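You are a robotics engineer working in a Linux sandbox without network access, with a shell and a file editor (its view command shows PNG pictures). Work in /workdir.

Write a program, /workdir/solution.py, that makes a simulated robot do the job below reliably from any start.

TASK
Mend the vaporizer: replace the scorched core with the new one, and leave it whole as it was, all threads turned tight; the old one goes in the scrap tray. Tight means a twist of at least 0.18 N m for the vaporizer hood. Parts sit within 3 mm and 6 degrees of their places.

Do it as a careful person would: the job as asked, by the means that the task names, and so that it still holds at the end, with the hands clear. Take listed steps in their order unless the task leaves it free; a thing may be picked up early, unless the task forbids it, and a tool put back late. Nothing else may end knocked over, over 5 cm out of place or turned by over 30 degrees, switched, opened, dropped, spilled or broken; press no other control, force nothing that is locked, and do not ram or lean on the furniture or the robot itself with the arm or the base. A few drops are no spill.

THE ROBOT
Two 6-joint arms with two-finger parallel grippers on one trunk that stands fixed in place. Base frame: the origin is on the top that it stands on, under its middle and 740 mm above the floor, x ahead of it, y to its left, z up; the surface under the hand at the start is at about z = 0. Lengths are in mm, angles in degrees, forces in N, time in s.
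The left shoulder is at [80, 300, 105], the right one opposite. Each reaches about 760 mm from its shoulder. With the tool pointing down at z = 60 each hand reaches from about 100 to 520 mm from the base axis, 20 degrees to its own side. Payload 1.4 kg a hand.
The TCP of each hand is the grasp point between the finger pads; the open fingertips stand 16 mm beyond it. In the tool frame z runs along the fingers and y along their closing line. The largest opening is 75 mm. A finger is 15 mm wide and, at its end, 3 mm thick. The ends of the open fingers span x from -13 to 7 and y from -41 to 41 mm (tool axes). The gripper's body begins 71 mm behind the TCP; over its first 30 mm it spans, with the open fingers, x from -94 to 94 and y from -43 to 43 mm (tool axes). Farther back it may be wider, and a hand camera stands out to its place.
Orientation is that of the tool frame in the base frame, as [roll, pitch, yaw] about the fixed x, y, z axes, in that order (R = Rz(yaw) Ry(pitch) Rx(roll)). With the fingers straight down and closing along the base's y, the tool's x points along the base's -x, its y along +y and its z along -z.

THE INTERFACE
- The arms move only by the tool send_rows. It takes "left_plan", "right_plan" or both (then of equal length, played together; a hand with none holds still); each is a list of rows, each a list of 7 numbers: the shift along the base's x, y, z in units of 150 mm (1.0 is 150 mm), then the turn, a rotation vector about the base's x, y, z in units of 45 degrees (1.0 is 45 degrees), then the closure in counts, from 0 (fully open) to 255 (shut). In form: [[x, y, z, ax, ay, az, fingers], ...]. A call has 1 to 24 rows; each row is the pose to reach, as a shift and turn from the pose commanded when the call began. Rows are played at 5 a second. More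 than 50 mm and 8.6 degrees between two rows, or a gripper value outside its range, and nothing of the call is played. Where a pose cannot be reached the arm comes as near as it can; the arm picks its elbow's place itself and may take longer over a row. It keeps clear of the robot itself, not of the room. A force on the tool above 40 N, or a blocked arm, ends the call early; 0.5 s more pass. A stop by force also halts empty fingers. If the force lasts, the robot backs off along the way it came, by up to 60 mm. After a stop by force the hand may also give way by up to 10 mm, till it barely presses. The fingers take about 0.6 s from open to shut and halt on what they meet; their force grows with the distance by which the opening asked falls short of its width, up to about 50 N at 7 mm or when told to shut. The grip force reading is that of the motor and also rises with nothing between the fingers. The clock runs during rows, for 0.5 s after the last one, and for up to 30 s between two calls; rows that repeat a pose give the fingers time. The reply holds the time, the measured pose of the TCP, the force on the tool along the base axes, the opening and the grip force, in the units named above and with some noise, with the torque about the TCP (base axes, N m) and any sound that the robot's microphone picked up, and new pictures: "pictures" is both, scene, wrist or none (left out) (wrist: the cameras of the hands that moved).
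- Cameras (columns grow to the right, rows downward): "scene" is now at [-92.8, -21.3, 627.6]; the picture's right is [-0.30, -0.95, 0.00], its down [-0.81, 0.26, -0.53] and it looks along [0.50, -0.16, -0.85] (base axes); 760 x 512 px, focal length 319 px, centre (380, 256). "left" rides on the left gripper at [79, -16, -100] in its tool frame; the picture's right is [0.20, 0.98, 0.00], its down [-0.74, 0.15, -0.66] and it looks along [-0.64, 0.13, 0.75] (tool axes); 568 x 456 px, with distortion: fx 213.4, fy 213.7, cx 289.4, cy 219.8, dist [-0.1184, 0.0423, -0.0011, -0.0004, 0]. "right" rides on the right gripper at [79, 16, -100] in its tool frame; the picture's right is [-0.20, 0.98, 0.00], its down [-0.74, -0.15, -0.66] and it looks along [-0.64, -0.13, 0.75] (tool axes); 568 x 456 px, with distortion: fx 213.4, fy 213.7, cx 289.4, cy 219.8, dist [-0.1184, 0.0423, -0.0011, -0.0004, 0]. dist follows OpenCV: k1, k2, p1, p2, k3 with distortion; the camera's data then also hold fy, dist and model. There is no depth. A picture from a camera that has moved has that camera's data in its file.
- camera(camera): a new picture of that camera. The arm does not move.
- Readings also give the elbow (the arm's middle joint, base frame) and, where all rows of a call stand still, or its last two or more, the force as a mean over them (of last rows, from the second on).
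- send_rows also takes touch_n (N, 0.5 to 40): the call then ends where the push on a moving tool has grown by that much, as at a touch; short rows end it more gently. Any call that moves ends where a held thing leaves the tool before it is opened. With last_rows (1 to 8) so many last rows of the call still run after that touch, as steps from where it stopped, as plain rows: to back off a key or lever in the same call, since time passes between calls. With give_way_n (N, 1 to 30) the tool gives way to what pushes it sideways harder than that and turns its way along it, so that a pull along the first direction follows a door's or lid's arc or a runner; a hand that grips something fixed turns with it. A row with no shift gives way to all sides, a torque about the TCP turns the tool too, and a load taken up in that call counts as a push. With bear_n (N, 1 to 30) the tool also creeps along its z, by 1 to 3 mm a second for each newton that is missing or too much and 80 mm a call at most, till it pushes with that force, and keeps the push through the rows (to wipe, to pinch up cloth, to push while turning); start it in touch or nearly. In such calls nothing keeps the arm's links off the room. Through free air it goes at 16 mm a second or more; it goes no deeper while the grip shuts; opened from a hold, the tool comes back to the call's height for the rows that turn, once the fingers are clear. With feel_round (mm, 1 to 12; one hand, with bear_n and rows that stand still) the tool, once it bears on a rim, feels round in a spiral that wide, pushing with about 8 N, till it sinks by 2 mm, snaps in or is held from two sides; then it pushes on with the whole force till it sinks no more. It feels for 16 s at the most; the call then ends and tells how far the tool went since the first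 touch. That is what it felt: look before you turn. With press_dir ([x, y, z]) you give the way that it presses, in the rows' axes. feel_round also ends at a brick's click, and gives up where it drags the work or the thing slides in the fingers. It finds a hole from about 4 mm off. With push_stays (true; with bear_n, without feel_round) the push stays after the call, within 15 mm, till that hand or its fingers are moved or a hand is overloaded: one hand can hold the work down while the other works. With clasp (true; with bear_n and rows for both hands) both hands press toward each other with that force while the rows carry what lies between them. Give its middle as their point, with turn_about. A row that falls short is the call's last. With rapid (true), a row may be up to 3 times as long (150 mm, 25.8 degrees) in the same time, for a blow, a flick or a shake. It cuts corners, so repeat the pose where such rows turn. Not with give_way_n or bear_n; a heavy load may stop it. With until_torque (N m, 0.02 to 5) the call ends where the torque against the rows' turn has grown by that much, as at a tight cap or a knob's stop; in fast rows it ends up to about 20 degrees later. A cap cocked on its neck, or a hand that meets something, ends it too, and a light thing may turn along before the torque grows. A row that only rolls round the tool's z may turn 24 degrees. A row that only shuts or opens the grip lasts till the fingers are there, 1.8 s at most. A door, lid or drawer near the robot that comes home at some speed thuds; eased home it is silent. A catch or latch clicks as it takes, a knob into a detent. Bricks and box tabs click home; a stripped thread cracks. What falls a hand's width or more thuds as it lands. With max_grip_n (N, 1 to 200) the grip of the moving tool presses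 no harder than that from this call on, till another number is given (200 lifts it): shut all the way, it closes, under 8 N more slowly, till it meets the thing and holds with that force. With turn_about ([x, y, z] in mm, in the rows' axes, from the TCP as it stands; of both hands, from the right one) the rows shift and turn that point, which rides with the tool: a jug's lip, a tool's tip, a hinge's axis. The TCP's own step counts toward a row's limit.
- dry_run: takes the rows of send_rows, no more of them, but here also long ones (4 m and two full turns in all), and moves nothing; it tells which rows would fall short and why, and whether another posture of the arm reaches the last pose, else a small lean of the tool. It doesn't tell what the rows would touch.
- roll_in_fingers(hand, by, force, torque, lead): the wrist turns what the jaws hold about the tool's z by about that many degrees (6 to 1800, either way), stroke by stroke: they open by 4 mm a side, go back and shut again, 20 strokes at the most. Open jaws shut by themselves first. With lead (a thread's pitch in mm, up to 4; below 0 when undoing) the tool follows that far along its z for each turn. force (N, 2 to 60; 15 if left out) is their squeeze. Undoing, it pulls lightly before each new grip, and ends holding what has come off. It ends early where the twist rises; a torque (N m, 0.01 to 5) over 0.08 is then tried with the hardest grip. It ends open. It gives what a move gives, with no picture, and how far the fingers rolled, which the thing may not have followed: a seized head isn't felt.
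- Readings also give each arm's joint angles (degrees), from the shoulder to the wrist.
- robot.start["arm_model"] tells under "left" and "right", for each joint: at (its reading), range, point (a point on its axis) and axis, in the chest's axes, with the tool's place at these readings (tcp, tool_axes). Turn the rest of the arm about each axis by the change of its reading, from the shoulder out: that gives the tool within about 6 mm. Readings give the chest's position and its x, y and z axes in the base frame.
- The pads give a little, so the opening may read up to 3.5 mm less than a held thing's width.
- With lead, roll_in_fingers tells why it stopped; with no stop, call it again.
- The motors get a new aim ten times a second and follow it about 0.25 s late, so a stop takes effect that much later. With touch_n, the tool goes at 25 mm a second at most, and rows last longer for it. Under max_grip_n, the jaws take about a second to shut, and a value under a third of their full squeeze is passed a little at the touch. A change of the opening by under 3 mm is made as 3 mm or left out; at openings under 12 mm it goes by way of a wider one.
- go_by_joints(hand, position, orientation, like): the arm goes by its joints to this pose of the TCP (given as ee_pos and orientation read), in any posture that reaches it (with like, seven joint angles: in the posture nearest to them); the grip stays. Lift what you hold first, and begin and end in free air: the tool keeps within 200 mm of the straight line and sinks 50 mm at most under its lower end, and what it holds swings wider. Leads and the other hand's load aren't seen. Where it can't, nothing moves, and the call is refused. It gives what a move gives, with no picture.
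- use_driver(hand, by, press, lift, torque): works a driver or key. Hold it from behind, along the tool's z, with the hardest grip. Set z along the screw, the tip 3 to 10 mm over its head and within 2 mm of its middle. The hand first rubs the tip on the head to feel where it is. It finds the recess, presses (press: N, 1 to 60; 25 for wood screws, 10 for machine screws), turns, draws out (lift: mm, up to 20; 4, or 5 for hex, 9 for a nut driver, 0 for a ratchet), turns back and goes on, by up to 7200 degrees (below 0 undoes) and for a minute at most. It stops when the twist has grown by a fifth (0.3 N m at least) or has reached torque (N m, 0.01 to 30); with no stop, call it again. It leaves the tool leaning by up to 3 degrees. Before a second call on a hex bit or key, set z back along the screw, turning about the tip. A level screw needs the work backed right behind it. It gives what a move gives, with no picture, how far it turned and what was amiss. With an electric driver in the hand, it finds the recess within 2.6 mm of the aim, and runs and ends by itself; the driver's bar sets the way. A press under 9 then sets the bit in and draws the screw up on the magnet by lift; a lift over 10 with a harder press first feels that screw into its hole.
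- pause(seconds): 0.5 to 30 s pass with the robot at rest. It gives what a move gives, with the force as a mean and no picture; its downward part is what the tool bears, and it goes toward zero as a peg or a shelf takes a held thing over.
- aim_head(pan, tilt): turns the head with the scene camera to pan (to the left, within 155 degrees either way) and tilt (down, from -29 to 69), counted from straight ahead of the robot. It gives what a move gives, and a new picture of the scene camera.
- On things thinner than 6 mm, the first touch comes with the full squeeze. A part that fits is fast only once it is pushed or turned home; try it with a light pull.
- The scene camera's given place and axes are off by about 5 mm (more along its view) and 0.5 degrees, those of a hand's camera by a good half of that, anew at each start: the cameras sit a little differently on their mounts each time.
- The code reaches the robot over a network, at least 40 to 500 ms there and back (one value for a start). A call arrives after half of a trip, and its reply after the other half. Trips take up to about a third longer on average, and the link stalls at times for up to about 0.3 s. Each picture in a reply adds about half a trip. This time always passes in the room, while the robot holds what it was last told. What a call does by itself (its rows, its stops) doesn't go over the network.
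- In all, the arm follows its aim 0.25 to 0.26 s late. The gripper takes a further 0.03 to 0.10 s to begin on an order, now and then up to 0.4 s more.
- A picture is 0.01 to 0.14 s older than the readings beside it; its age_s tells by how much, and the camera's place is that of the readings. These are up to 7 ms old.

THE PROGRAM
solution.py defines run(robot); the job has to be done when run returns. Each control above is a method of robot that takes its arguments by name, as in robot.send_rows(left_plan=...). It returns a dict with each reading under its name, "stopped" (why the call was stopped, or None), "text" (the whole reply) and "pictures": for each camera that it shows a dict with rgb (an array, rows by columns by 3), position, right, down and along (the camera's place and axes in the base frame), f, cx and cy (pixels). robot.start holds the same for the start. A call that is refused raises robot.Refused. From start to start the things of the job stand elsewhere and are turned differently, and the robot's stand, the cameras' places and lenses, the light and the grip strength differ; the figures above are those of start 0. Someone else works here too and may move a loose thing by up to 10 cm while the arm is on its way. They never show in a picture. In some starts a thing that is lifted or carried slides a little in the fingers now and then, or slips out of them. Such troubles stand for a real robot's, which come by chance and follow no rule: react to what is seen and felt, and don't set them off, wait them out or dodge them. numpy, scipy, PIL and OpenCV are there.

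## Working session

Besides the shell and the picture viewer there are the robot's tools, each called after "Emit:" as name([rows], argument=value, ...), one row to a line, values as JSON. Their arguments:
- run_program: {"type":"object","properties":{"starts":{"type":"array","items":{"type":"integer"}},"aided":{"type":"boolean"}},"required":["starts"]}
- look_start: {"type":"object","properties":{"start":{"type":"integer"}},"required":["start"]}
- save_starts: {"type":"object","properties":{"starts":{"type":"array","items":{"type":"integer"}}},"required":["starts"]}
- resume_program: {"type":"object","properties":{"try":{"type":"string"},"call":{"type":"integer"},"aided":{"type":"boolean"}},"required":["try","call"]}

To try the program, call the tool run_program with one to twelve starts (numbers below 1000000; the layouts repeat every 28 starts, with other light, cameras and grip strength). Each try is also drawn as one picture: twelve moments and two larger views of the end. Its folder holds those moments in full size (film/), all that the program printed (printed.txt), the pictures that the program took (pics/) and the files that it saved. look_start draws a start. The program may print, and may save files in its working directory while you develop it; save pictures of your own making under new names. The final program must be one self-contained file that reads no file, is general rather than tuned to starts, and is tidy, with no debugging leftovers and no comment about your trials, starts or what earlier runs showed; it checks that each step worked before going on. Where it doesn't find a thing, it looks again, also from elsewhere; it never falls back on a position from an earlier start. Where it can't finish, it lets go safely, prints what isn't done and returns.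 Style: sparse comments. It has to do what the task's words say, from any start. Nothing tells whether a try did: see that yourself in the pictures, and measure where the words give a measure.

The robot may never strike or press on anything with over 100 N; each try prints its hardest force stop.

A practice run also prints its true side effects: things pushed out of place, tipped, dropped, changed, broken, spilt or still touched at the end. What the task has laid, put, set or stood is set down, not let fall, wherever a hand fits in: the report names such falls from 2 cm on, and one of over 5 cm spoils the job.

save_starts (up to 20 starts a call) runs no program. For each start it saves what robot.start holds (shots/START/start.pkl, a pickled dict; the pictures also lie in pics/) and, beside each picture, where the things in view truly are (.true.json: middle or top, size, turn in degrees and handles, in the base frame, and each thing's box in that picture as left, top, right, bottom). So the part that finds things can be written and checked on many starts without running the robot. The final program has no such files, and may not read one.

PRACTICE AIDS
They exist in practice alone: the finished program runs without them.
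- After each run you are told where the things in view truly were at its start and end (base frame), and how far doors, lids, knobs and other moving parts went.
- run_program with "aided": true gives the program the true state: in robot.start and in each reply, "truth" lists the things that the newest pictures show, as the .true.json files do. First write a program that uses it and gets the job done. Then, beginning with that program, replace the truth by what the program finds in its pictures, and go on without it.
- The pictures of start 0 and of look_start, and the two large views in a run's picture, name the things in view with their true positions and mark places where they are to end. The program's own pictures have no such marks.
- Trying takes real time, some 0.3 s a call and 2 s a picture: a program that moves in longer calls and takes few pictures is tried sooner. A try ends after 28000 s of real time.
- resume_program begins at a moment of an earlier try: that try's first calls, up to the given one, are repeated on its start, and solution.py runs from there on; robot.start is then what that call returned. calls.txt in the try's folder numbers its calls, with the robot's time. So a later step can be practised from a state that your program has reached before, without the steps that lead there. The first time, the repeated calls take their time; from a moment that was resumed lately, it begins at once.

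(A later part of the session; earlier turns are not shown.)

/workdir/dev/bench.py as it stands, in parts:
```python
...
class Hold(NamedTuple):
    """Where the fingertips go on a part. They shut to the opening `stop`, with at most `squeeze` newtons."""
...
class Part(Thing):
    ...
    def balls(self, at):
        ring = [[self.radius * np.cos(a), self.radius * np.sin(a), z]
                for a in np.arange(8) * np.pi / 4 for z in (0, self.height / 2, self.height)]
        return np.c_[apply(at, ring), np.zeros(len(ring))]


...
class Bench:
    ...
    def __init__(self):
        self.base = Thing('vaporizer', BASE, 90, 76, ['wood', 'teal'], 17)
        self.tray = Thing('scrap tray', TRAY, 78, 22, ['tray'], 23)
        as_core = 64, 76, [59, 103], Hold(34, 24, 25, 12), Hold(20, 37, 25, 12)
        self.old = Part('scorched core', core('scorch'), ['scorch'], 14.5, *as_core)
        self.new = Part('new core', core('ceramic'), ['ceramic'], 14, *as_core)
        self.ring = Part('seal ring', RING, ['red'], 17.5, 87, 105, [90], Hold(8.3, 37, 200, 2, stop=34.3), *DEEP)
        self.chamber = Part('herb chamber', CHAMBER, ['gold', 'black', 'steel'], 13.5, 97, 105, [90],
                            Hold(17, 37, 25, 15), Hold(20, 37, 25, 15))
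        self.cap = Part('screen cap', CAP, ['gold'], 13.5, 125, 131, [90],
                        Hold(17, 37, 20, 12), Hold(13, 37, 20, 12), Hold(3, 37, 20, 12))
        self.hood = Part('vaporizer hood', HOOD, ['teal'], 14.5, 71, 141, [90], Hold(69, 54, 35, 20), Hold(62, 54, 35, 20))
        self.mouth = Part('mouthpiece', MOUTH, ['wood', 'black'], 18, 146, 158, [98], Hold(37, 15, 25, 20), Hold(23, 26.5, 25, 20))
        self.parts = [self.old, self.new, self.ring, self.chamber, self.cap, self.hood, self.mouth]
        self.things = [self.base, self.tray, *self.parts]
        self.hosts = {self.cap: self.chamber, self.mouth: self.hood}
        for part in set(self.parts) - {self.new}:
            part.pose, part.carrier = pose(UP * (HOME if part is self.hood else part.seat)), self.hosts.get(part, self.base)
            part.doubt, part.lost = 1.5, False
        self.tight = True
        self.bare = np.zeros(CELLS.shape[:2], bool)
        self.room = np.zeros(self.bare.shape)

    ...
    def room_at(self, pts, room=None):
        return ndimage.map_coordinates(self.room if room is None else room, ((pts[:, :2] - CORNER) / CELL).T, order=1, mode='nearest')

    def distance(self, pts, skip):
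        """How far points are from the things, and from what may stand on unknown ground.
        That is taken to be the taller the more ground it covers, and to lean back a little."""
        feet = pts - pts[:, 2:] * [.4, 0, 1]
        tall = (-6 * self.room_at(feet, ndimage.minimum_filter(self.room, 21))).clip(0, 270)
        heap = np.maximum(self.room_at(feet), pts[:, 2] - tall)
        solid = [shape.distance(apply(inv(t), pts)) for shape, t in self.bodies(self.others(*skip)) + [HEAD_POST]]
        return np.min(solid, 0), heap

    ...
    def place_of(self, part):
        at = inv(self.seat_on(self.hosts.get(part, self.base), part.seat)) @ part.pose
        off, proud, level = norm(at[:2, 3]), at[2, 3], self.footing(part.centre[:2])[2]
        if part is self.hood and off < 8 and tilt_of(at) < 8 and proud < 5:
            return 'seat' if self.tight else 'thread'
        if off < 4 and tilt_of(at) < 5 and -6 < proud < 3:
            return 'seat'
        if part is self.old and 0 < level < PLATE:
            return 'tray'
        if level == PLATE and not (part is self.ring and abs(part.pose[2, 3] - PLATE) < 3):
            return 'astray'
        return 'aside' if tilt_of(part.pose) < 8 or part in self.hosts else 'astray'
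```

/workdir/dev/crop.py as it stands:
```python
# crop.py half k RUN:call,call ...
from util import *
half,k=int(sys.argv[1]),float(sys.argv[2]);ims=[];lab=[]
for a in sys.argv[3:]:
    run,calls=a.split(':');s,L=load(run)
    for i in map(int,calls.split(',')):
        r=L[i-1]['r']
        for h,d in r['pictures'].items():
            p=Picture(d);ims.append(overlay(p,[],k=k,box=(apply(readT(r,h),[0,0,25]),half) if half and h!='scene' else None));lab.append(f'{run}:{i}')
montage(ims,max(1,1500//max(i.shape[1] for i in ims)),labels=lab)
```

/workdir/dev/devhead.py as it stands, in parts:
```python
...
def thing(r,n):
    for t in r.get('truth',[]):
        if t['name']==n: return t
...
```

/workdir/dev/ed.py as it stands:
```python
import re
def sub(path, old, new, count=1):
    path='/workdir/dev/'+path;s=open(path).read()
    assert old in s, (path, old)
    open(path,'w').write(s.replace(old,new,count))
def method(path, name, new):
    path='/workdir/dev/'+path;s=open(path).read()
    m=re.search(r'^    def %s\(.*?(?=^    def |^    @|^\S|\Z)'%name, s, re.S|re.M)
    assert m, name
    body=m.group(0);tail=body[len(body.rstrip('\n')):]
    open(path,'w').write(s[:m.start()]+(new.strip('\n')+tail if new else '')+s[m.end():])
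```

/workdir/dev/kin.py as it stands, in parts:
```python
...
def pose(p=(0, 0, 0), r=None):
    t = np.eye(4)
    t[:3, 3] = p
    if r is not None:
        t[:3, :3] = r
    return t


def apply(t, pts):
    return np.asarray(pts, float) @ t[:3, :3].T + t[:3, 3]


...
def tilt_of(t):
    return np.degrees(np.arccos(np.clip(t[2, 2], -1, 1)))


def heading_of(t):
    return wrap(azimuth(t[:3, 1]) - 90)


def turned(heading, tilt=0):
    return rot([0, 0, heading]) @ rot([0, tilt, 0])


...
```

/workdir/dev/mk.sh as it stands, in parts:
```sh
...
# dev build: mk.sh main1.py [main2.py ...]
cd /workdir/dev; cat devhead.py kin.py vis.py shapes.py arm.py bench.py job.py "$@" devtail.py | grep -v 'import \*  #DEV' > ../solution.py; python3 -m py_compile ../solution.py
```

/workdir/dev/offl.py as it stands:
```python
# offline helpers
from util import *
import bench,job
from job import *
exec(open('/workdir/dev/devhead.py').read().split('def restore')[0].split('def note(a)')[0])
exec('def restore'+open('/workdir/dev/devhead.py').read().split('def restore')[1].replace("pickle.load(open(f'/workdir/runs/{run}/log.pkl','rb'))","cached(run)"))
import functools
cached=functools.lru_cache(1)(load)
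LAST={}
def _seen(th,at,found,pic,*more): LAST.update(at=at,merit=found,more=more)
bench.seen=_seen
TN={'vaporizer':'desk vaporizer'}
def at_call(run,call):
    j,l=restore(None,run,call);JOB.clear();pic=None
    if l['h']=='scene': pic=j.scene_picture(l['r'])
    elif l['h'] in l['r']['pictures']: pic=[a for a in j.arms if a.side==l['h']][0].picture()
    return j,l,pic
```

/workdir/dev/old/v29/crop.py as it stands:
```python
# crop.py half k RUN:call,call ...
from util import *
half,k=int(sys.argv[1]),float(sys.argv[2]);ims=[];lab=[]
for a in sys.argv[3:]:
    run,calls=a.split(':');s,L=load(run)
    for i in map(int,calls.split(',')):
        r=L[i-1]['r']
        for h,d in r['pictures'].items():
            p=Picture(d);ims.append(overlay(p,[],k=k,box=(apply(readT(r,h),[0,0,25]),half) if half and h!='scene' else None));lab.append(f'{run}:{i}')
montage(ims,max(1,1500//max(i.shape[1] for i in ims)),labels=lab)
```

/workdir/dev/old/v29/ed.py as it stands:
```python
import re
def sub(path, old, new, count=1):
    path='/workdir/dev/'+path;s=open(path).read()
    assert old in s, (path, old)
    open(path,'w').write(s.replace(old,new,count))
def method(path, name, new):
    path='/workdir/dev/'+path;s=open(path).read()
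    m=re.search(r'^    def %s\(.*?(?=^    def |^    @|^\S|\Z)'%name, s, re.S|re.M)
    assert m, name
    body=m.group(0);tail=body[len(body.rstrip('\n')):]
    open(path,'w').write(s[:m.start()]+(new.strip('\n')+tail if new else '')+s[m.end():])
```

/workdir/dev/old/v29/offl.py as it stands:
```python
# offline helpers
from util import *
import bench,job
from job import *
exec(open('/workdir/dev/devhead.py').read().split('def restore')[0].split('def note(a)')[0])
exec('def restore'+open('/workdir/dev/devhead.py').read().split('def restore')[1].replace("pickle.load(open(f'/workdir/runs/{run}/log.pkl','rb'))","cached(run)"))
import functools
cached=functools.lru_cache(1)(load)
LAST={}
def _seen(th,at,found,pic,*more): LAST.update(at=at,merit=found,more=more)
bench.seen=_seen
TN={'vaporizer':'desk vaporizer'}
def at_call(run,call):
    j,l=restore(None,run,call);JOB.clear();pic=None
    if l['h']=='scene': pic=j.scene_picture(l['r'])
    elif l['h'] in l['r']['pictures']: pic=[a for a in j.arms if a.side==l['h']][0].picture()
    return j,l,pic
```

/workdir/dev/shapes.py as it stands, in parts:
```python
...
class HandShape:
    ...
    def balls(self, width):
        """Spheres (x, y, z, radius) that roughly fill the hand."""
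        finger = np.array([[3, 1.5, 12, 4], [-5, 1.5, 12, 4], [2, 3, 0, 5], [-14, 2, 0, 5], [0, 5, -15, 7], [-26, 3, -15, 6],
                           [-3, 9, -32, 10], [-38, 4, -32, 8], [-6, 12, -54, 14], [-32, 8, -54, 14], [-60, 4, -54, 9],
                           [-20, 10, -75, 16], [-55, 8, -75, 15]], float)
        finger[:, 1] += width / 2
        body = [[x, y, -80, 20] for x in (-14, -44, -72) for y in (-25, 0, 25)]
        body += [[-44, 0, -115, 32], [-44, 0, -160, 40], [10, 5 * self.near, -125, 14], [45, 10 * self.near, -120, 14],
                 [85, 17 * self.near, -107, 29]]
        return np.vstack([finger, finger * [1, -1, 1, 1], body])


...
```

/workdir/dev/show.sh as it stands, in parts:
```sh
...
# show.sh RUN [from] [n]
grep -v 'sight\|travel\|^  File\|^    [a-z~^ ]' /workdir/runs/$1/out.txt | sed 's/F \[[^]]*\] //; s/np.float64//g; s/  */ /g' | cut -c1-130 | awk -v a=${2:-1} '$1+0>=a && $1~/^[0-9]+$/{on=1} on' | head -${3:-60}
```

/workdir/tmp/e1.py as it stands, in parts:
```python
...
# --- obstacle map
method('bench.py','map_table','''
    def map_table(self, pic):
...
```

```bash
cd /workdir; f(){ sed -n "$2,$3p" runs/030_start$1/out.txt | grep -v 'resid\|sight' | sed 's/F \[[^]]*\] //; s/np.float64//g; s/  */ /g' | cut -c1-140; }; echo == 161; f 161 335 500
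```

```text
== 161
 fit vaporizer hood 0.75 [241.2 273.2 115.1] tilt 0.4 moved [-0.5 -0.3 -0.2] ERR [-5.8 1.2 1.1] ttilt 0
164 hood>seat [238.7 270.1 144.1] lag [-1.8 -0.6 -1.6 0.1] Mz -0.04 w 53.3 34.7
165 hood>seat [239. 278.4 142.7] lag [-2.8 1.8 -0.1 -0. ] Mz 0.07 w 53.2 34.2
166 hood>seat [239.3 278.2 141.8] lag [-2.5 1.5 -1. 0. ] Mz 0.03 w 74.2 0.1
167 hood>seat [239.4 270.6 142.3] lag [-1.3 0.1 -1.7 -0.1] Mz -0.05 w 74.2 0.1
 fit vaporizer hood 0.77 [241.2 273.4 114. ] tilt 0.4 moved [-0.5 -0.1 0.4] ERR [-5.8 1.4 1. ] ttilt 0
168 hood>seat [239.2 270.7 142.6] lag [-1.5 0.3 -1.4 -0.2] Mz -0.02 w 53.6 34.6
169 hood>seat [239.1 277.7 141.1] lag [-2.6 0.8 -0.4 -0. ] Mz 0.03 w 53.4 34.3
170 hood>seat [239.3 277.5 140.5] lag [-2.4 0.3 -1.1 -0.1] Mz 0.01 w 74.4 0.0
171 hood>seat [239.6 271.4 141.6] lag [-1.1 0.9 -1.3 -0.1] Mz 0.01 w 74.4 0.1
 fit vaporizer hood 0.75 [241. 273.5 112.8] tilt 0.3 moved [-0.6 -0.2 0.3] ERR [-6. 1.5 0.8] ttilt 0
172 hood>seat [239.3 271.3 141.8] lag [-1.4 0.8 -1.1 -0.1] Mz 0.02 w 53.7 34.6
173 hood>seat [239.4 277.2 140.3] lag [-2.2 0.5 -0. -0.2] Mz 0.04 w 53.6 34.2
174 hood>seat [240.1 277.3 139.3] lag [-1.5 0.6 -1.1 -0. ] Mz -0.03 w 73.6 0.0
175 hood>seat [240.1 270.2 140.6] lag [-0.5 -0.5 -1.2 -0.1] Mz -0.06 w 73.6 0.1
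 fit vaporizer hood 0.76 [241.2 273.2 111.5] tilt 0.4 moved [-0.4 -0.4 0.2] ERR [-5.8 1.2 0.5] ttilt 0
176 hood>seat [239.4 270.9 140.5] lag [-1.1 0.5 -1.3 -0. ] Mz 0.02 w 53.4 58.4
177 hood>seat [237. 275. 140.2] lag [0. 0. 0. 0.] Mz -0.11 w 53.3 58.0 stopped in row 22 (left hand): the torque grew by the amount asked; t
178 hood>seat [237.2 275.3 140. ] lag [-1.8 0. -1.7 1. ] Mz 0.15 w 53.3 57.9
179 hood>seat [237.3 275.5 140. ] lag [-1.7 0.2 -1.9 1.2] Mz 0.18 w 53.3 57.7
180 hood>seat [237.3 275.6 140. ] lag [-1.8 0.1 -1.8 1.4] Mz 0.2 w 53.3 58.0
181 hood>seat [237.3 275.7 140. ] lag [-1.9 0.1 -1.8 1.5] Mz 0.29 w 53.3 57.9
182 hood>seat [237.4 275.7 140. ] lag [-2. -0. -1.8 1.8] Mz 0.25 w 53.3 57.5
183 hood>seat [237.4 275.8 140. ] lag [-2. -0.1 -2. 2.2] Mz 0.27 w 53.3 57.6
184 hood>seat [237.5 276.2 140.2] lag [-2. 0.2 -1.6 1.9] Mz 0.27 w 53.3 56.7
185 hood>seat [237.6 276.2 140.2] lag [-2. 0.1 -1.6 2. ] Mz 0.24 w 53.3 57.2
186 hood>seat [237.6 276.5 140.1] lag [-2.1 0.3 -1.7 2. ] Mz 0.29 w 53.3 57.1
187 hood>seat [237.8 276.6 140.2] lag [-2.1 0.3 -1.6 1.9] Mz 0.33 w 53.3 57.4
188 hood>seat [237.5 276.6 140.3] lag [-2.5 0.3 -1.5 3. ] Mz 0.46 w 53.3 57.4
>> TIGHT 63.137683789747854 0.46
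189 hood>seat [237.3 276.6 140.3] lag [-0.2 -0.2 0. 0.2] Mz -0.07 w 53.3 57.2
190 hood>seat [237.2 276.6 140.3] lag [-0.3 -0.4 0. 0.4] Mz -0.02 w 74.3 0.0
191 hood>seat [237.9 276.2 190.2] lag [-0.2 -0.5 -1.3 0.2] Mz -0.02 w 74.3 0.0
 fit vaporizer hood 14.67 any 1 [240.2 274.1 111.6] tilt 1.0 moved [-1.5 0.8 -0.6] ERR [-5.8 2.1 1.6] ttilt 0
192 mouthpiece>seat [237.4 276.9 189.9] lag [-0.6 0.2 -1.6 0.3] Mz -0.01 w 35.3 0.1
 travel 5.4 clear 20.7 rows 19
MOVED leaflet [516.0, 486.0, 133.0] [555.0, 472.0, 133.0] -106.0 -96.0
193 mouthpiece>seat [425.9 245.9 61.1] lag [2.1 0.5 5.2 0.5] Mz 0.01 w 35.3 0.0
 fit mouthpiece 14.06 any 1 [427.9 245.5 13.1] tilt 99.4 moved [ 0.2 0.9 -0.7] ERR [-4.1 3.5 2.1] ttilt 100
 plan mouthpiece inf None
 plan mouthpiece 36.4 (23, np.int64(-92), (-21.0), (85.0), (98.0), array([406.46, 232.62, 16.59]))
194 mouthpiece>seat [424.1 245.3 59.9] lag [-0.8 0. 2.7 -0. ] Mz 0.0 w 46.3 0.1
 travel 2.4 clear 24.4 rows 12
195 mouthpiece>seat [429.3 244.1 60.2] lag [0.5 0.2 4.2 0.1] Mz 0.04 w 46.3 0.1
196 mouthpiece>seat [428.9 243.3 23.9] lag [ 0.6 -1. 5.1 -0.4] Mz -0.04 w 46.3 0.0
197 mouthpiece>seat [428.2 244.8 20. ] lag [-0.2 0.5 1.2 -0. ] Mz 0.01 w 27.0 20.2
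MOVED leaflet [555.0, 472.0, 133.0] [557.0, 477.0, 133.0] -96.0 -95.0
198 mouthpiece>seat [427.1 245. 42.1] lag [-2.8 1.2 -9.2 -0.1] Mz 0.01 w 27.0 20.8
 fit mouthpiece 0.65 [425.1 245.8 36.4] tilt 97.8 moved [-1.5 0.7 1.2] ERR [-5.9 2.8 3.4] ttilt 99
 travel 4.0 clear 33.8 rows 16
MOVED leaflet [557.0, 477.0, 133.0] [555.0, 483.0, 133.0] -95.0 -96.0
199 mouthpiece>seat [401.9 209.7 44.3] lag [ 0.3 1.4 -4.2 0. ] Mz 0.01 w 27.0 20.8
 fit mouthpiece 0.48 [401.6 207.3 38.9] tilt 96.2 moved [ 0. -0.2 0.4] ERR [-4.4 2.3 3.9] ttilt 100
200 mouthpiece>seat [404.4 208.7 27.5] lag [ 1.2 0.7 4.2 -0.3] Mz -0.05 w 27.0 20.4
201 mouthpiece>seat [404.6 208.9 19.8] lag [ 1.6 0.9 8.5 -0.2] Mz 0.0 w 27.0 20.9
202 mouthpiece>seat [404.6 209. 20.4] lag [0.2 0.6 0.6 0.2] Mz -0.01 w 27.0 20.7
203 mouthpiece>seat [404.5 209. 19.5] lag [ 0.1 0.9 -0.3 0.2] Mz -0.01 w 46.0 0.1
204 mouthpiece>seat [403.9 209. 56.9] lag [-2.5 0.4 -6.6 -0.1] Mz -0.03 w 46.0 0.0
205 mouthpiece>seat [404.4 208.9 59. ] lag [-2. 0.2 -4.5 -0.1] Mz -0.01 w 35.0 0.1
206 mouthpiece>seat [404.4 208.9 59. ] lag [-2. 0.2 -4.5 -0.1] Mz -0.01 w 35.0 0.0
 fit mouthpiece 14.51 any 1 [404.7 208.4 12.4] tilt 98.3 moved [ 0.3 1.8 -2. ] ERR [-4.3 3.4 1.4] ttilt 100
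 plan mouthpiece 8.8 (23, np.int64(52), (-95.0), (-8.0), (0.0), array([241.62, 273.39, 146. ]))
207 mouthpiece>seat [404.1 208.9 59.1] lag [-2.2 0.5 -4.4 -0.1] Mz 0.0 w 46.0 0.1
 travel 3.3 clear 24.6 rows 31
208 mouthpiece>seat [385.7 221.7 112.4] lag [-1.2 0.6 0.3 0.9] Mz 0.04 w 46.0 0.1
209 mouthpiece>seat [405.1 206.8 61. ] lag [-0.6 -0.7 2.6 0.1] Mz -0.02 w 46.0 0.0
210 mouthpiece>seat [405.1 206.7 61. ] lag [-0.7 -0.7 2.2 0. ] Mz -0.01 w 46.0 0.0
 fit mouthpiece 0.81 [401.9 207.9 11.5] tilt 98.3 moved [-2.8 -0.5 -0.9] ERR [-7.1 2.9 0.5] ttilt 100
211 mouthpiece>seat [402. 205.6 34.3] lag [ 2.1 0. 19.1 0.2] Mz -0.1 w 45.9 0.0
212 mouthpiece>seat [408.9 210.8 44.4] lag [0. 0. 0. 0.] Mz 0.02 w 0.0 0.6 stopped in row 1 (left hand): the held thing left the tool; the c
MISHAP the fingers missed the mouthpiece
213 mouthpiece>seat [408. 210.3 42.9] lag [-0.8 -0.5 -1.4 0.3] Mz -0.01 w 0.0 1.5
214 mouthpiece>seat [407.9 210. 42.1] lag [-0.9 -0.8 -2.2 0.2] Mz -0.02 w 46.4 0.0
215 mouthpiece>seat [406.4 207.9 65. ] lag [-1.3 -1.5 -8. 0.7] Mz 0.0 w 46.4 0.0
216 mouthpiece>seat [405.9 208.3 65. ] lag [-1.7 -1. -8. 0.7] Mz -0.05 w 35.4 0.0
217 mouthpiece>seat [405.9 208.3 65. ] lag [-1.7 -1. -8. 0.7] Mz -0.02 w 35.4 0.1
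 fit mouthpiece 11.17 any 1 [402.7 206.3 12.1] tilt 98.3 moved [ 0.8 -1.7 0.7] ERR [-7.3 1.3 1.1] ttilt 100
 travel 4.0 clear 14.1 rows 24
218 hood>seat [235.9 272.8 185.7] lag [-1.8 -1. -1.8 0.2] Mz -0.04 w 35.4 0.0
219 hood>seat [235.9 272.7 185.7] lag [-1.8 -1.1 -1.8 0.1] Mz -0.04 w 35.4 0.1
 fit vaporizer hood 14.59 any 1 [240.6 273.6 110.6] tilt 0.7 moved [ 0.7 -0.6 -1. ] ERR [-5.4 1.6 0.6] ttilt 0
 travel 4.9 clear 13.4 rows 18
220 mouthpiece>seat [399.5 208. 57. ] lag [ 0.1 -0.1 -1.5 0.3] Mz 0.02 w 35.4 0.0
 fit mouthpiece 14.85 any 1 [404.9 206.8 13.3] tilt 97.5 moved [2.2 0.6 1.2] ERR [-5.1 1.8 2.3] ttilt 100
 plan mouthpiece 7.9 (23, np.int64(52), (-96.0), (-28.0), (0.0), array([241.31, 273.48, 146. ]))
221 mouthpiece>seat [399.3 208. 55.9] lag [ 0. 0. -2. 0.2] Mz 0.02 w 46.4 0.0
 travel 4.2 clear 19.4 rows 25
222 mouthpiece>seat [409.1 202.8 81.1] lag [ 1. -1.1 4.4 0. ] Mz 0.0 w 46.4 0.1
223 mouthpiece>seat [404.3 204.3 55.3] lag [ 0.7 -1.1 3.2 0.1] Mz 0.02 w 46.4 0.1
224 mouthpiece>seat [404.2 204.3 55.4] lag [ 0.6 -1.3 3.5 0. ] Mz -0.01 w 46.4 0.0
 fit mouthpiece 0.81 [402.5 206.8 11.4] tilt 97.5 moved [-2.4 0. -1.9] ERR [-7.5 1.8 0.4] ttilt 100
225 mouthpiece>seat [402.9 204.8 31.8] lag [ 1.5 -1.3 15.6 0. ] Mz -0.08 w 46.3 0.1
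226 mouthpiece>seat [406. 211.4 43.4] lag [0. 0. 0. 0.] Mz 0.02 w 0.0 0.2 stopped in row 3 (left hand): the held thing left the tool; the co
MISHAP the fingers missed the mouthpiece
227 mouthpiece>seat [405.8 210.8 42.2] lag [-0.2 -0.6 -1.2 0.2] Mz 0.0 w 0.0 0.1
228 mouthpiece>seat [405.4 210. 41. ] lag [-0.6 -1.5 -2.4 0.2] Mz -0.01 w 46.8 0.0
229 mouthpiece>seat [406.2 208.7 64.6] lag [ -1.2 -0.7 -10.5 0.3] Mz 0.01 w 46.8 0.1
230 mouthpiece>seat [407. 208.3 67.7] lag [-0.3 -1. -7.4 0.3] Mz 0.02 w 34.8 0.0
231 mouthpiece>seat [407. 208.3 67.7] lag [-0.3 -1. -7.4 0.3] Mz 0.01 w 34.8 0.0
 fit mouthpiece 14.05 any 1 [400.9 210.3 13.3] tilt 89.3 moved [-1.6 3.4 1.9] ERR [-8.1 2.3 1.3] ttilt 90
 travel 4.1 clear 14.1 rows 25
232 hood>seat [239. 271. 203.7] lag [-1.1 -2.2 -2.8 0.4] Mz 0.02 w 34.8 0.0
233 hood>seat [236.6 270.9 183.7] lag [-1.5 -2.5 -2.7 0.3] Mz 0.01 w 34.8 0.0
 fit vaporizer hood 14.65 any 1 [240.3 273.7 110.7] tilt 0.9 moved [-0.2 0.1 0.1] ERR [-5.7 1.7 0.7] ttilt 0
 travel 5.9 clear 13.6 rows 18
234 mouthpiece>seat [397.3 213.3 56.6] lag [-0.3 1.2 -1.9 0.2] Mz 0.01 w 34.8 0.1
 fit mouthpiece 14.07 any 1 [403.7 210.8 14.2] tilt 89.2 moved [2.8 0.5 0.9] ERR [-5.3 2.8 2.2] ttilt 90
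 plan mouthpiece 7.7 (23, np.int64(48), (-96.0), (-8.0), (0.0), array([241.22, 273.47, 146. ]))
235 mouthpiece>seat [397.2 213. 56.1] lag [-0.2 0.4 -1.6 0.2] Mz -0.03 w 46.8 0.1
 travel 5.5 clear 14.9 rows 25
236 mouthpiece>seat [408.1 207.2 83.7] lag [ 1.2 -1.2 6.8 -0.1] Mz -0.06 w 46.8 0.0
237 mouthpiece>seat [403.4 208.6 57.7] lag [ 0.9 -1.4 5.5 -0.2] Mz -0.01 w 46.8 0.1
238 mouthpiece>seat [403.4 208.6 57.7] lag [ 0.9 -1.4 5. -0.1] Mz 0.01 w 46.8 0.1
 fit mouthpiece 0.76 [400.9 210.7 13. ] tilt 89.2 moved [-2.8 -0.1 -1.2] ERR [-8.1 2.7 1. ] ttilt 90
239 mouthpiece>seat [401.5 208.7 24.5] lag [ 1.8 -1.5 7. 0.2] Mz -0.14 w 46.7 0.0
240 mouthpiece>seat [401. 209.9 25.3] lag [ 1.1 -0.6 9.6 0.4] Mz -0.18 w 46.6 0.1
241 mouthpiece>seat [399.7 210.5 26. ] lag [ 0.4 0.3 10.4 0. ] Mz -0.22 w 46.6 0.1
242 mouthpiece>seat [402.2 209.8 25.1] lag [ 3. -0.4 9.5 -0. ] Mz 0.11 w 26.8 22.4
243 mouthpiece>seat [402.5 209.2 49.1] lag [-1. 1.2 -6.3 0.1] Mz -0.01 w 26.8 23.2
 fit mouthpiece 0.73 [402.5 209.7 36.6] tilt 89.4 moved [-0.1 -0.2 -0.4] ERR [-7.5 1.7 1.6] ttilt 90
 travel 12.9 clear 7.9 rows 25
244 mouthpiece>seat [228.1 275.1 214.7] lag [-1. 0.9 0. 0. ] Mz -0.04 w 26.8 22.5
245 mouthpiece>seat [228.1 275.2 193.4] lag [-0.9 0.6 -0.5 0. ] Mz -0.03 w 26.8 23.0
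 fit mouthpiece 0.61 [241.6 273.3 194.2] tilt 0.5 moved [ 0.1 -0. -0.1] ERR [-4.4 1.3 1.2] ttilt 1
246 mouthpiece>seat [228. 274.9 187. ] lag [-1.1 0.4 0.3 -0.3] Mz -0.02 w 26.8 22.9
247 mouthpiece>seat [228.8 274.9 174.5] lag [-0.4 0.4 4.9 -0.2] Mz 0.01 w 26.8 22.2
 fit mouthpiece 0.76 [239.8 273.1 173.8] tilt 0.4 moved [-1.1 0. -0.2] ERR [-6.2 1.1 0.8] ttilt 2
248 mouthpiece>seat [228.7 274.9 174.4] lag [ 0.1 -0.1 0.1 0. ] Mz -0.03 w 26.8 23.0
249 mouthpiece>seat [228.7 274.9 174.4] lag [0.1 0. 0.1 0. ] Mz 0.01 w 46.8 0.0
250 mouthpiece>seat [229.4 274.6 225.6] lag [ 0.6 -0. -0.1 -0.3] Mz -0.01 w 46.8 0.0
251 mouthpiece>seat [229.5 275.1 225.6] lag [ 0.6 -0.1 -0.1 -0. ] Mz -0.01 w 34.8 0.0
252 mouthpiece>seat [229.5 275.1 225.6] lag [ 0.6 -0.1 -0.1 -0. ] Mz -0.04 w 34.8 0.1
 fit mouthpiece 15.21 any 1 [241.8 273.8 172.9] tilt 0.8 moved [ 0.8 0.6 -0.1] ERR [-4.2 1.8 -0.1] ttilt 0
DONE
 travel 1.7 clear 22.9 rows 13
253 mouthpiece>seat [231.3 444.3 257.1] lag [ 0.4 -0.3 0.9 -0.4] Mz -0.03 w 34.8 0.1
```

```bash
cd /workdir; grep "^21[0-3] \|^22[4-7] \|^23[89] \|^24[0-2] " runs/030_start161/out.txt | cut -c1-200; cat > tmp/q.py <<'E'
from offl import *
st,L=cached('030_start161')
last=None
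for i,l in enumerate(L,1):
    t=thing(l['r'],'leaflet') if l['r'].get('pictures') else None
    if t and (t['centre'],t['yaw'])!=last: last=(t['centre'],t['yaw']);print(i,last,t['tilt'],t.get('size'))
    elif t: print(i,end=' ')
for c in (210,211,225,239,241):
    j,l,pic=at_call('030_start161',c);a=j.arm;B=a.balls(a.q,a.width);k=(B[:,2]-B[:,3]).argsort()[:5]
    print(c,a.q.round(1),tilt_of(a.pose).round(1),tilt_of(a.read).round(1),[(int(i),(B[i,2]-B[i,3]).round(1)) for i in k])
E
./py tmp/q.py; ./py dev/crop.py 0 1 030_start161:193,210,215,238,243,245
```

```text
210 mouthpiece>seat [405.1 206.7  61. ] lag [-0.7 -0.7  2.2  0. ] F [-0.9, 0.3, 0.8] Mz -0.01 w 46.0 0.0
211 mouthpiece>seat [402.  205.6  34.3] lag [ 2.1  0.  19.1  0.2] F [0.1, -1.4, 7.8] Mz -0.1 w 45.9 0.0
212 mouthpiece>seat [408.9 210.8  44.4] lag [0. 0. 0. 0.] F [0.3, -0.2, 0.3] Mz 0.02 w 0.0 0.6 stopped in row 1 (left hand): the held thing left the tool; the commanded pose is now the measured one
213 mouthpiece>seat [408.  210.3  42.9] lag [-0.8 -0.5 -1.4  0.3] F [1.4, 0.8, 0.3] Mz -0.01 w 0.0 1.5
224 mouthpiece>seat [404.2 204.3  55.4] lag [ 0.6 -1.3  3.5  0. ] F [-0.6, 0.4, 0.6] Mz -0.01 w 46.4 0.0
225 mouthpiece>seat [402.9 204.8  31.8] lag [ 1.5 -1.3 15.6  0. ] F [0.0, 0.3, 6.0] Mz -0.08 w 46.3 0.1
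226 mouthpiece>seat [406.  211.4  43.4] lag [0. 0. 0. 0.] F [0.7, -0.4, -0.2] Mz 0.02 w 0.0 0.2 stopped in row 3 (left hand): the held thing left the tool; the commanded pose is now the measured one
227 mouthpiece>seat [405.8 210.8  42.2] lag [-0.2 -0.6 -1.2  0.2] F [0.2, 0.5, 0.2] Mz 0.0 w 0.0 0.1
238 mouthpiece>seat [403.4 208.6  57.7] lag [ 0.9 -1.4  5.  -0.1] F [1.1, -0.7, 0.6] Mz 0.01 w 46.8 0.1
239 mouthpiece>seat [401.5 208.7  24.5] lag [ 1.8 -1.5  7.   0.2] F [-0.4, -0.5, 3.1] Mz -0.14 w 46.7 0.0
240 mouthpiece>seat [401.  209.9  25.3] lag [ 1.1 -0.6  9.6  0.4] F [0.5, -2.1, 5.8] Mz -0.18 w 46.6 0.1
241 mouthpiece>seat [399.7 210.5  26. ] lag [ 0.4  0.3 10.4  0. ] F [0.1, -1.1, 4.3] Mz -0.22 w 46.6 0.1
242 mouthpiece>seat [402.2 209.8  25.1] lag [ 3.  -0.4  9.5 -0. ] F [1.2, -0.6, 3.7] Mz 0.11 w 26.8 22.4
1 ([515.0, 480.0, 133.0], -106.0) 0 [420.0, 193.0, 265.0]
2 3 4 5 7 11 15 19 23 27 31 35 38 41 44 47 50 51 52 57 59 62 63 68 70 80 83 86 99 101 104 105 110 111 113 115 116 120 121 123 126 127 129 ([516.0, 484.0, 133.0], -106.0) 0 [420.0, 193.0, 265.0]
130 ([516.0, 486.0, 133.0], -106.0) 0 [420.0, 193.0, 265.0]
134 135 138 139 144 147 151 155 159 163 167 171 175 191 193 ([555.0, 472.0, 133.0], -96.0) 0 [420.0, 193.0, 265.0]
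198 ([557.0, 477.0, 133.0], -95.0) 0 [420.0, 193.0, 265.0]
199 ([555.0, 483.0, 133.0], -96.0) 0 [420.0, 193.0, 265.0]
204 206 210 215 217 219 220 224 229 231 233 234 238 243 245 247 250 252 MOVED leaflet [516.0, 486.0, 133.0] [555.0, 472.0, 133.0] -106.0 -96.0
MOVED leaflet [555.0, 472.0, 133.0] [557.0, 477.0, 133.0] -96.0 -95.0
MOVED leaflet [557.0, 477.0, 133.0] [555.0, 483.0, 133.0] -95.0 -96.0
210 [ 36.3  46.3  76.3  85.5 127.8 -46. ] 133.6 134.2 [(40, np.float64(0.0)), (32, np.float64(43.8)), (33, np.float64(44.0)), (34, np.float64(44.3)), (14, np.float64(44.8))]
MOVED leaflet [555.0, 483.0, 133.0] [515.0, 480.0, 133.0] -96.0 -106.0
MOVED leaflet [516.0, 486.0, 133.0] [555.0, 472.0, 133.0] -106.0 -96.0
MOVED leaflet [555.0, 472.0, 133.0] [557.0, 477.0, 133.0] -96.0 -95.0
MOVED leaflet [557.0, 477.0, 133.0] [555.0, 483.0, 133.0] -95.0 -96.0
211 [ 36.8  48.5  79.1  81.1 127.9 -45.6] 133.1 133.7 [(40, np.float64(0.0)), (32, np.float64(16.3)), (33, np.float64(16.4)), (34, np.float64(16.6)), (23, np.float64(18.3))]
MOVED leaflet [555.0, 483.0, 133.0] [515.0, 480.0, 133.0] -96.0 -106.0
MOVED leaflet [516.0, 486.0, 133.0] [555.0, 472.0, 133.0] -106.0 -96.0
MOVED leaflet [555.0, 472.0, 133.0] [557.0, 477.0, 133.0] -96.0 -95.0
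MOVED leaflet [557.0, 477.0, 133.0] [555.0, 483.0, 133.0] -95.0 -96.0
225 [ 36.8  47.2  80.9  78.6 127.5 -47.7] 134.5 135.1 [(40, np.float64(0.0)), (14, np.float64(15.7)), (1, np.float64(16.0)), (32, np.float64(16.4)), (33, np.float64(16.6))]
MOVED leaflet [555.0, 483.0, 133.0] [515.0, 480.0, 133.0] -96.0 -106.0
MOVED leaflet [516.0, 486.0, 133.0] [555.0, 472.0, 133.0] -106.0 -96.0
MOVED leaflet [555.0, 472.0, 133.0] [557.0, 477.0, 133.0] -96.0 -95.0
MOVED leaflet [557.0, 477.0, 133.0] [555.0, 483.0, 133.0] -95.0 -96.0
239 [ 35.4  44.7  83.8  74.4 124.1 -50.1] 139.0 139.6 [(40, np.float64(0.0)), (14, np.float64(8.0)), (1, np.float64(8.3)), (16, np.float64(10.2)), (3, np.float64(10.4))]
MOVED leaflet [555.0, 483.0, 133.0] [515.0, 480.0, 133.0] -96.0 -106.0
MOVED leaflet [516.0, 486.0, 133.0] [555.0, 472.0, 133.0] -106.0 -96.0
MOVED leaflet [555.0, 472.0, 133.0] [557.0, 477.0, 133.0] -96.0 -95.0
MOVED leaflet [557.0, 477.0, 133.0] [555.0, 483.0, 133.0] -95.0 -96.0
241 [ 35.4  44.7  84.1  75.1 124.3 -50.5] 138.4 139.1 [(40, np.float64(0.0)), (1, np.float64(9.4)), (14, np.float64(9.9)), (3, np.float64(11.4)), (16, np.float64(11.9))]
```

View /workdir/tmp/a.png

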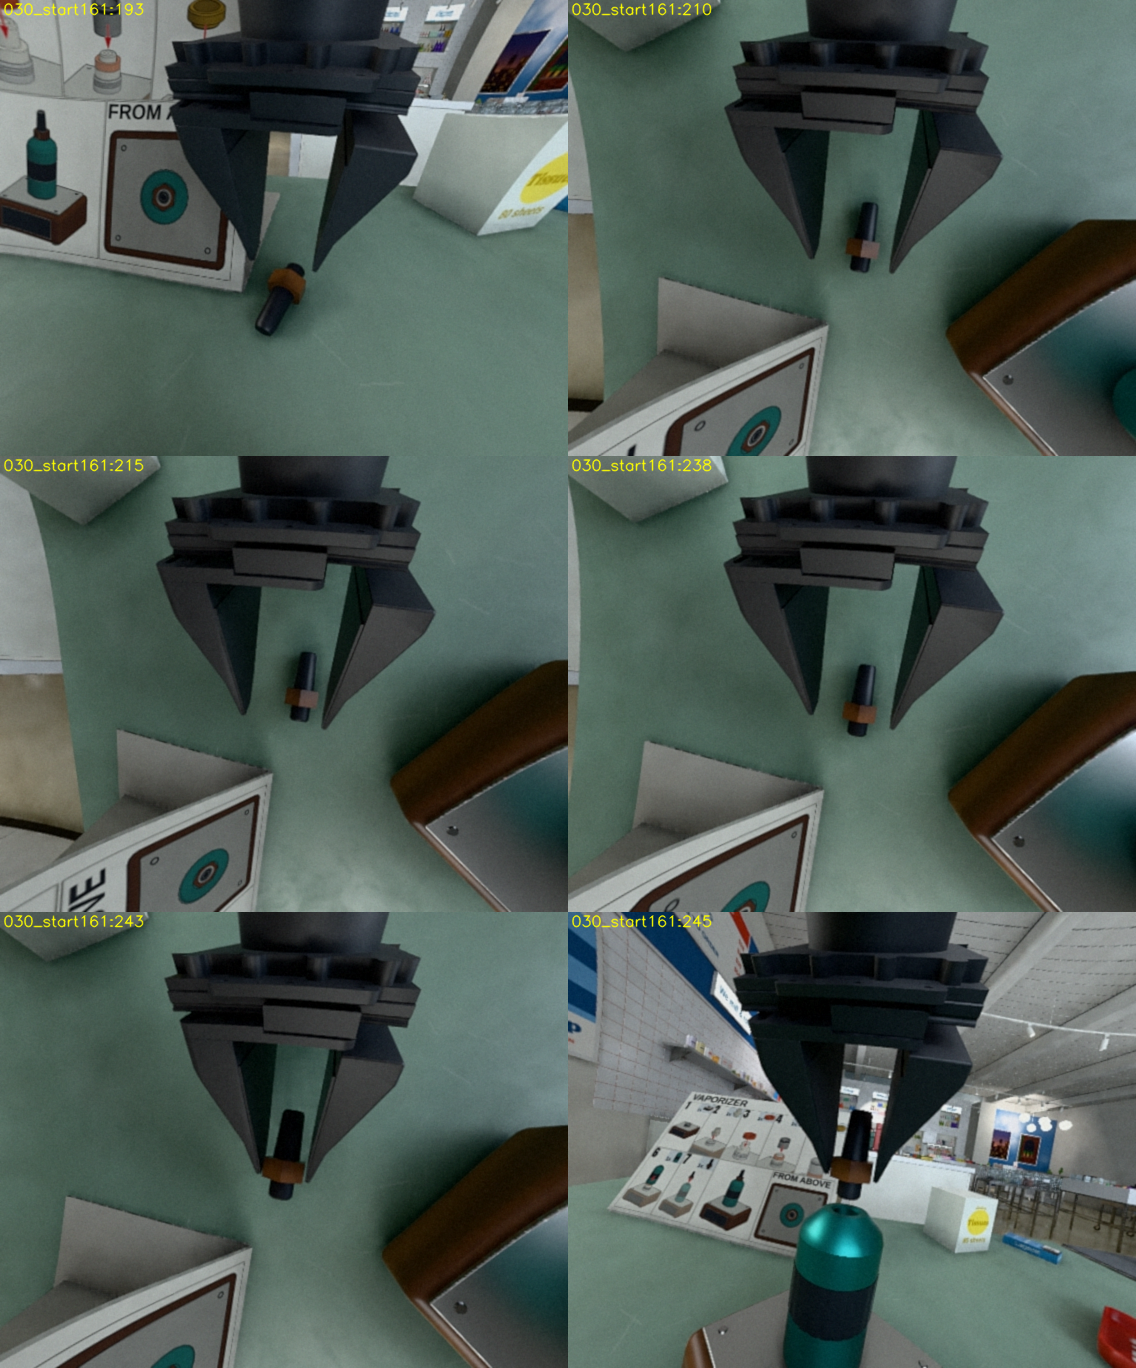

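```bash
cd /workdir; cat > tmp/ed1.py <<'E'
from ed import *
sub('shapes.py',"[-20, 10, -75, 16], [-55, 8, -75, 15]], float)","[-84, 6, -55, 10], [-20, 10, -75, 16], [-55, 8, -75, 15]], float)")
sub('bench.py',"Hold(34, 24, 25, 12)","Hold(35.5, 24, 25, 12)")
sub('bench.py',"if off < 4 and tilt_of(at) < 5 and","if off < 4 and tilt_of(at) < 4 + 45 / part.height and")
sub('bench.py',"[.4, 0, 1]","[.5, 0, 1]")
sub('bench.py',"np.maximum(self.room_at(feet), pts[:, 2] - tall)","np.maximum(self.room_at(feet) - .15 * pts[:, 2], pts[:, 2] - tall)")
E
./py tmp/ed1.py; cat > tmp/q.py <<'E'
from offl import *
import io,contextlib
run='030_start161';st,L=cached(run)
F=pose([515,480,0],turned(-106))
board=apply(F,[[x,-96+.5*z,z] for x in np.linspace(-210,210,85) for z in np.linspace(0,265,54)])
for c in list(range(44,53))+list(range(123,133))+[192,193]:
    with contextlib.redirect_stdout(io.StringIO()): j,l,pic=at_call(run,c)
    a=j.arm;B=a.balls(a.q,a.width);d=cdist(B[:,:3],board).min(1)-B[:,3];h=j.bench.distance(B[:,:3],[])[1]-B[:,3]
    print(c,l['tag'],a.pose[:3,3].round(),heading_of(a.pose).round(),a.width,'true',d.min().round(),d.argmin(),B[d.argmin()].round(),'model',h.min().round(),h.argmin())
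E
./py tmp/q.py
```

```text
44 hood>aside [238. 274. 150.] -8.0 53.5 true 145.0 11 [304. 299. 229.  10.] model 149.0 3
45 hood>aside [238. 274. 149.] -8.0 53.5 true 147.0 11 [302. 299. 230.  10.] model 149.0 3
46 hood>aside [238. 274. 149.] -8.0 74.5 true 148.0 11 [303. 309. 230.  10.] model 148.0 1
47 hood>aside [241. 278. 150.] -73.0 74.5 true 133.0 1 [281. 281. 140.   4.] model 133.0 0
48 hood>aside [240. 277. 150.] -73.0 53.6 true 144.0 1 [269. 277. 140.   4.] model 135.0 0
49 hood>aside [237. 275. 150.] -8.0 53.4 true 148.0 11 [301. 299. 230.  10.] model 151.0 3
50 hood>aside [236. 275. 159.] -8.0 53.4 true 152.0 11 [301. 299. 239.  10.] model 156.0 1
51 hood>aside [234. 275. 226.] -8.0 53.4 true 182.0 11 [300. 299. 304.  10.] model 209.0 0
52 hood>aside [344. 144. 104.] -28.0 53.4 true 116.0 8 [353. 184. 157.  14.] model 112.0 3
123 chamber>seat [237. 273. 121.] -8.0 36.5 true 126.0 11 [308. 288. 195.  10.] model 149.0 5
124 chamber>seat [237. 274. 121.] -8.0 36.5 true 126.0 11 [308. 288. 195.  10.] model 149.0 5
125 chamber>seat [237. 273. 121.] -8.0 57.5 true 125.0 11 [309. 298. 195.  10.] model 146.0 5
126 chamber>seat [236. 273. 171.] -8.0 57.5 true 147.0 11 [309. 298. 244.  10.] model 169.0 1
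127 hood>seat [341. 145. 134.] -29.0 57.5 true 121.0 8 [353. 184. 188.  14.] model 133.0 3
128 mouthpiece>aside [341. 145. 134.] -29.0 35.0 true 132.0 36 [395. 143. 230.  20.] model 143.0 4
129 mouthpiece>aside [430. 243.  62.] -9.0 35.0 true -8.0 52 [463. 240. 252.  45.] model -10.0 36
130 hood>seat [341. 146. 127.] -29.0 35.0 true 129.0 36 [396. 144. 223.  20.] model 140.0 4
131 hood>seat [340. 147. 127.] -29.0 74.0 true 111.0 8 [356. 193. 181.  14.] model 122.0 2
132 hood>seat [338. 144.  77.] -29.0 74.0 true 105.0 8 [351. 193. 130.  14.] model 112.0 6
192 mouthpiece>seat [237. 277. 190.] -45.0 35.3 true 169.0 11 [298. 251. 269.  10.] model 173.0 0
193 mouthpiece>seat [426. 246.  61.] -8.0 35.3 true -5.0 52 [459. 239. 252.  45.] model -10.0 36
```

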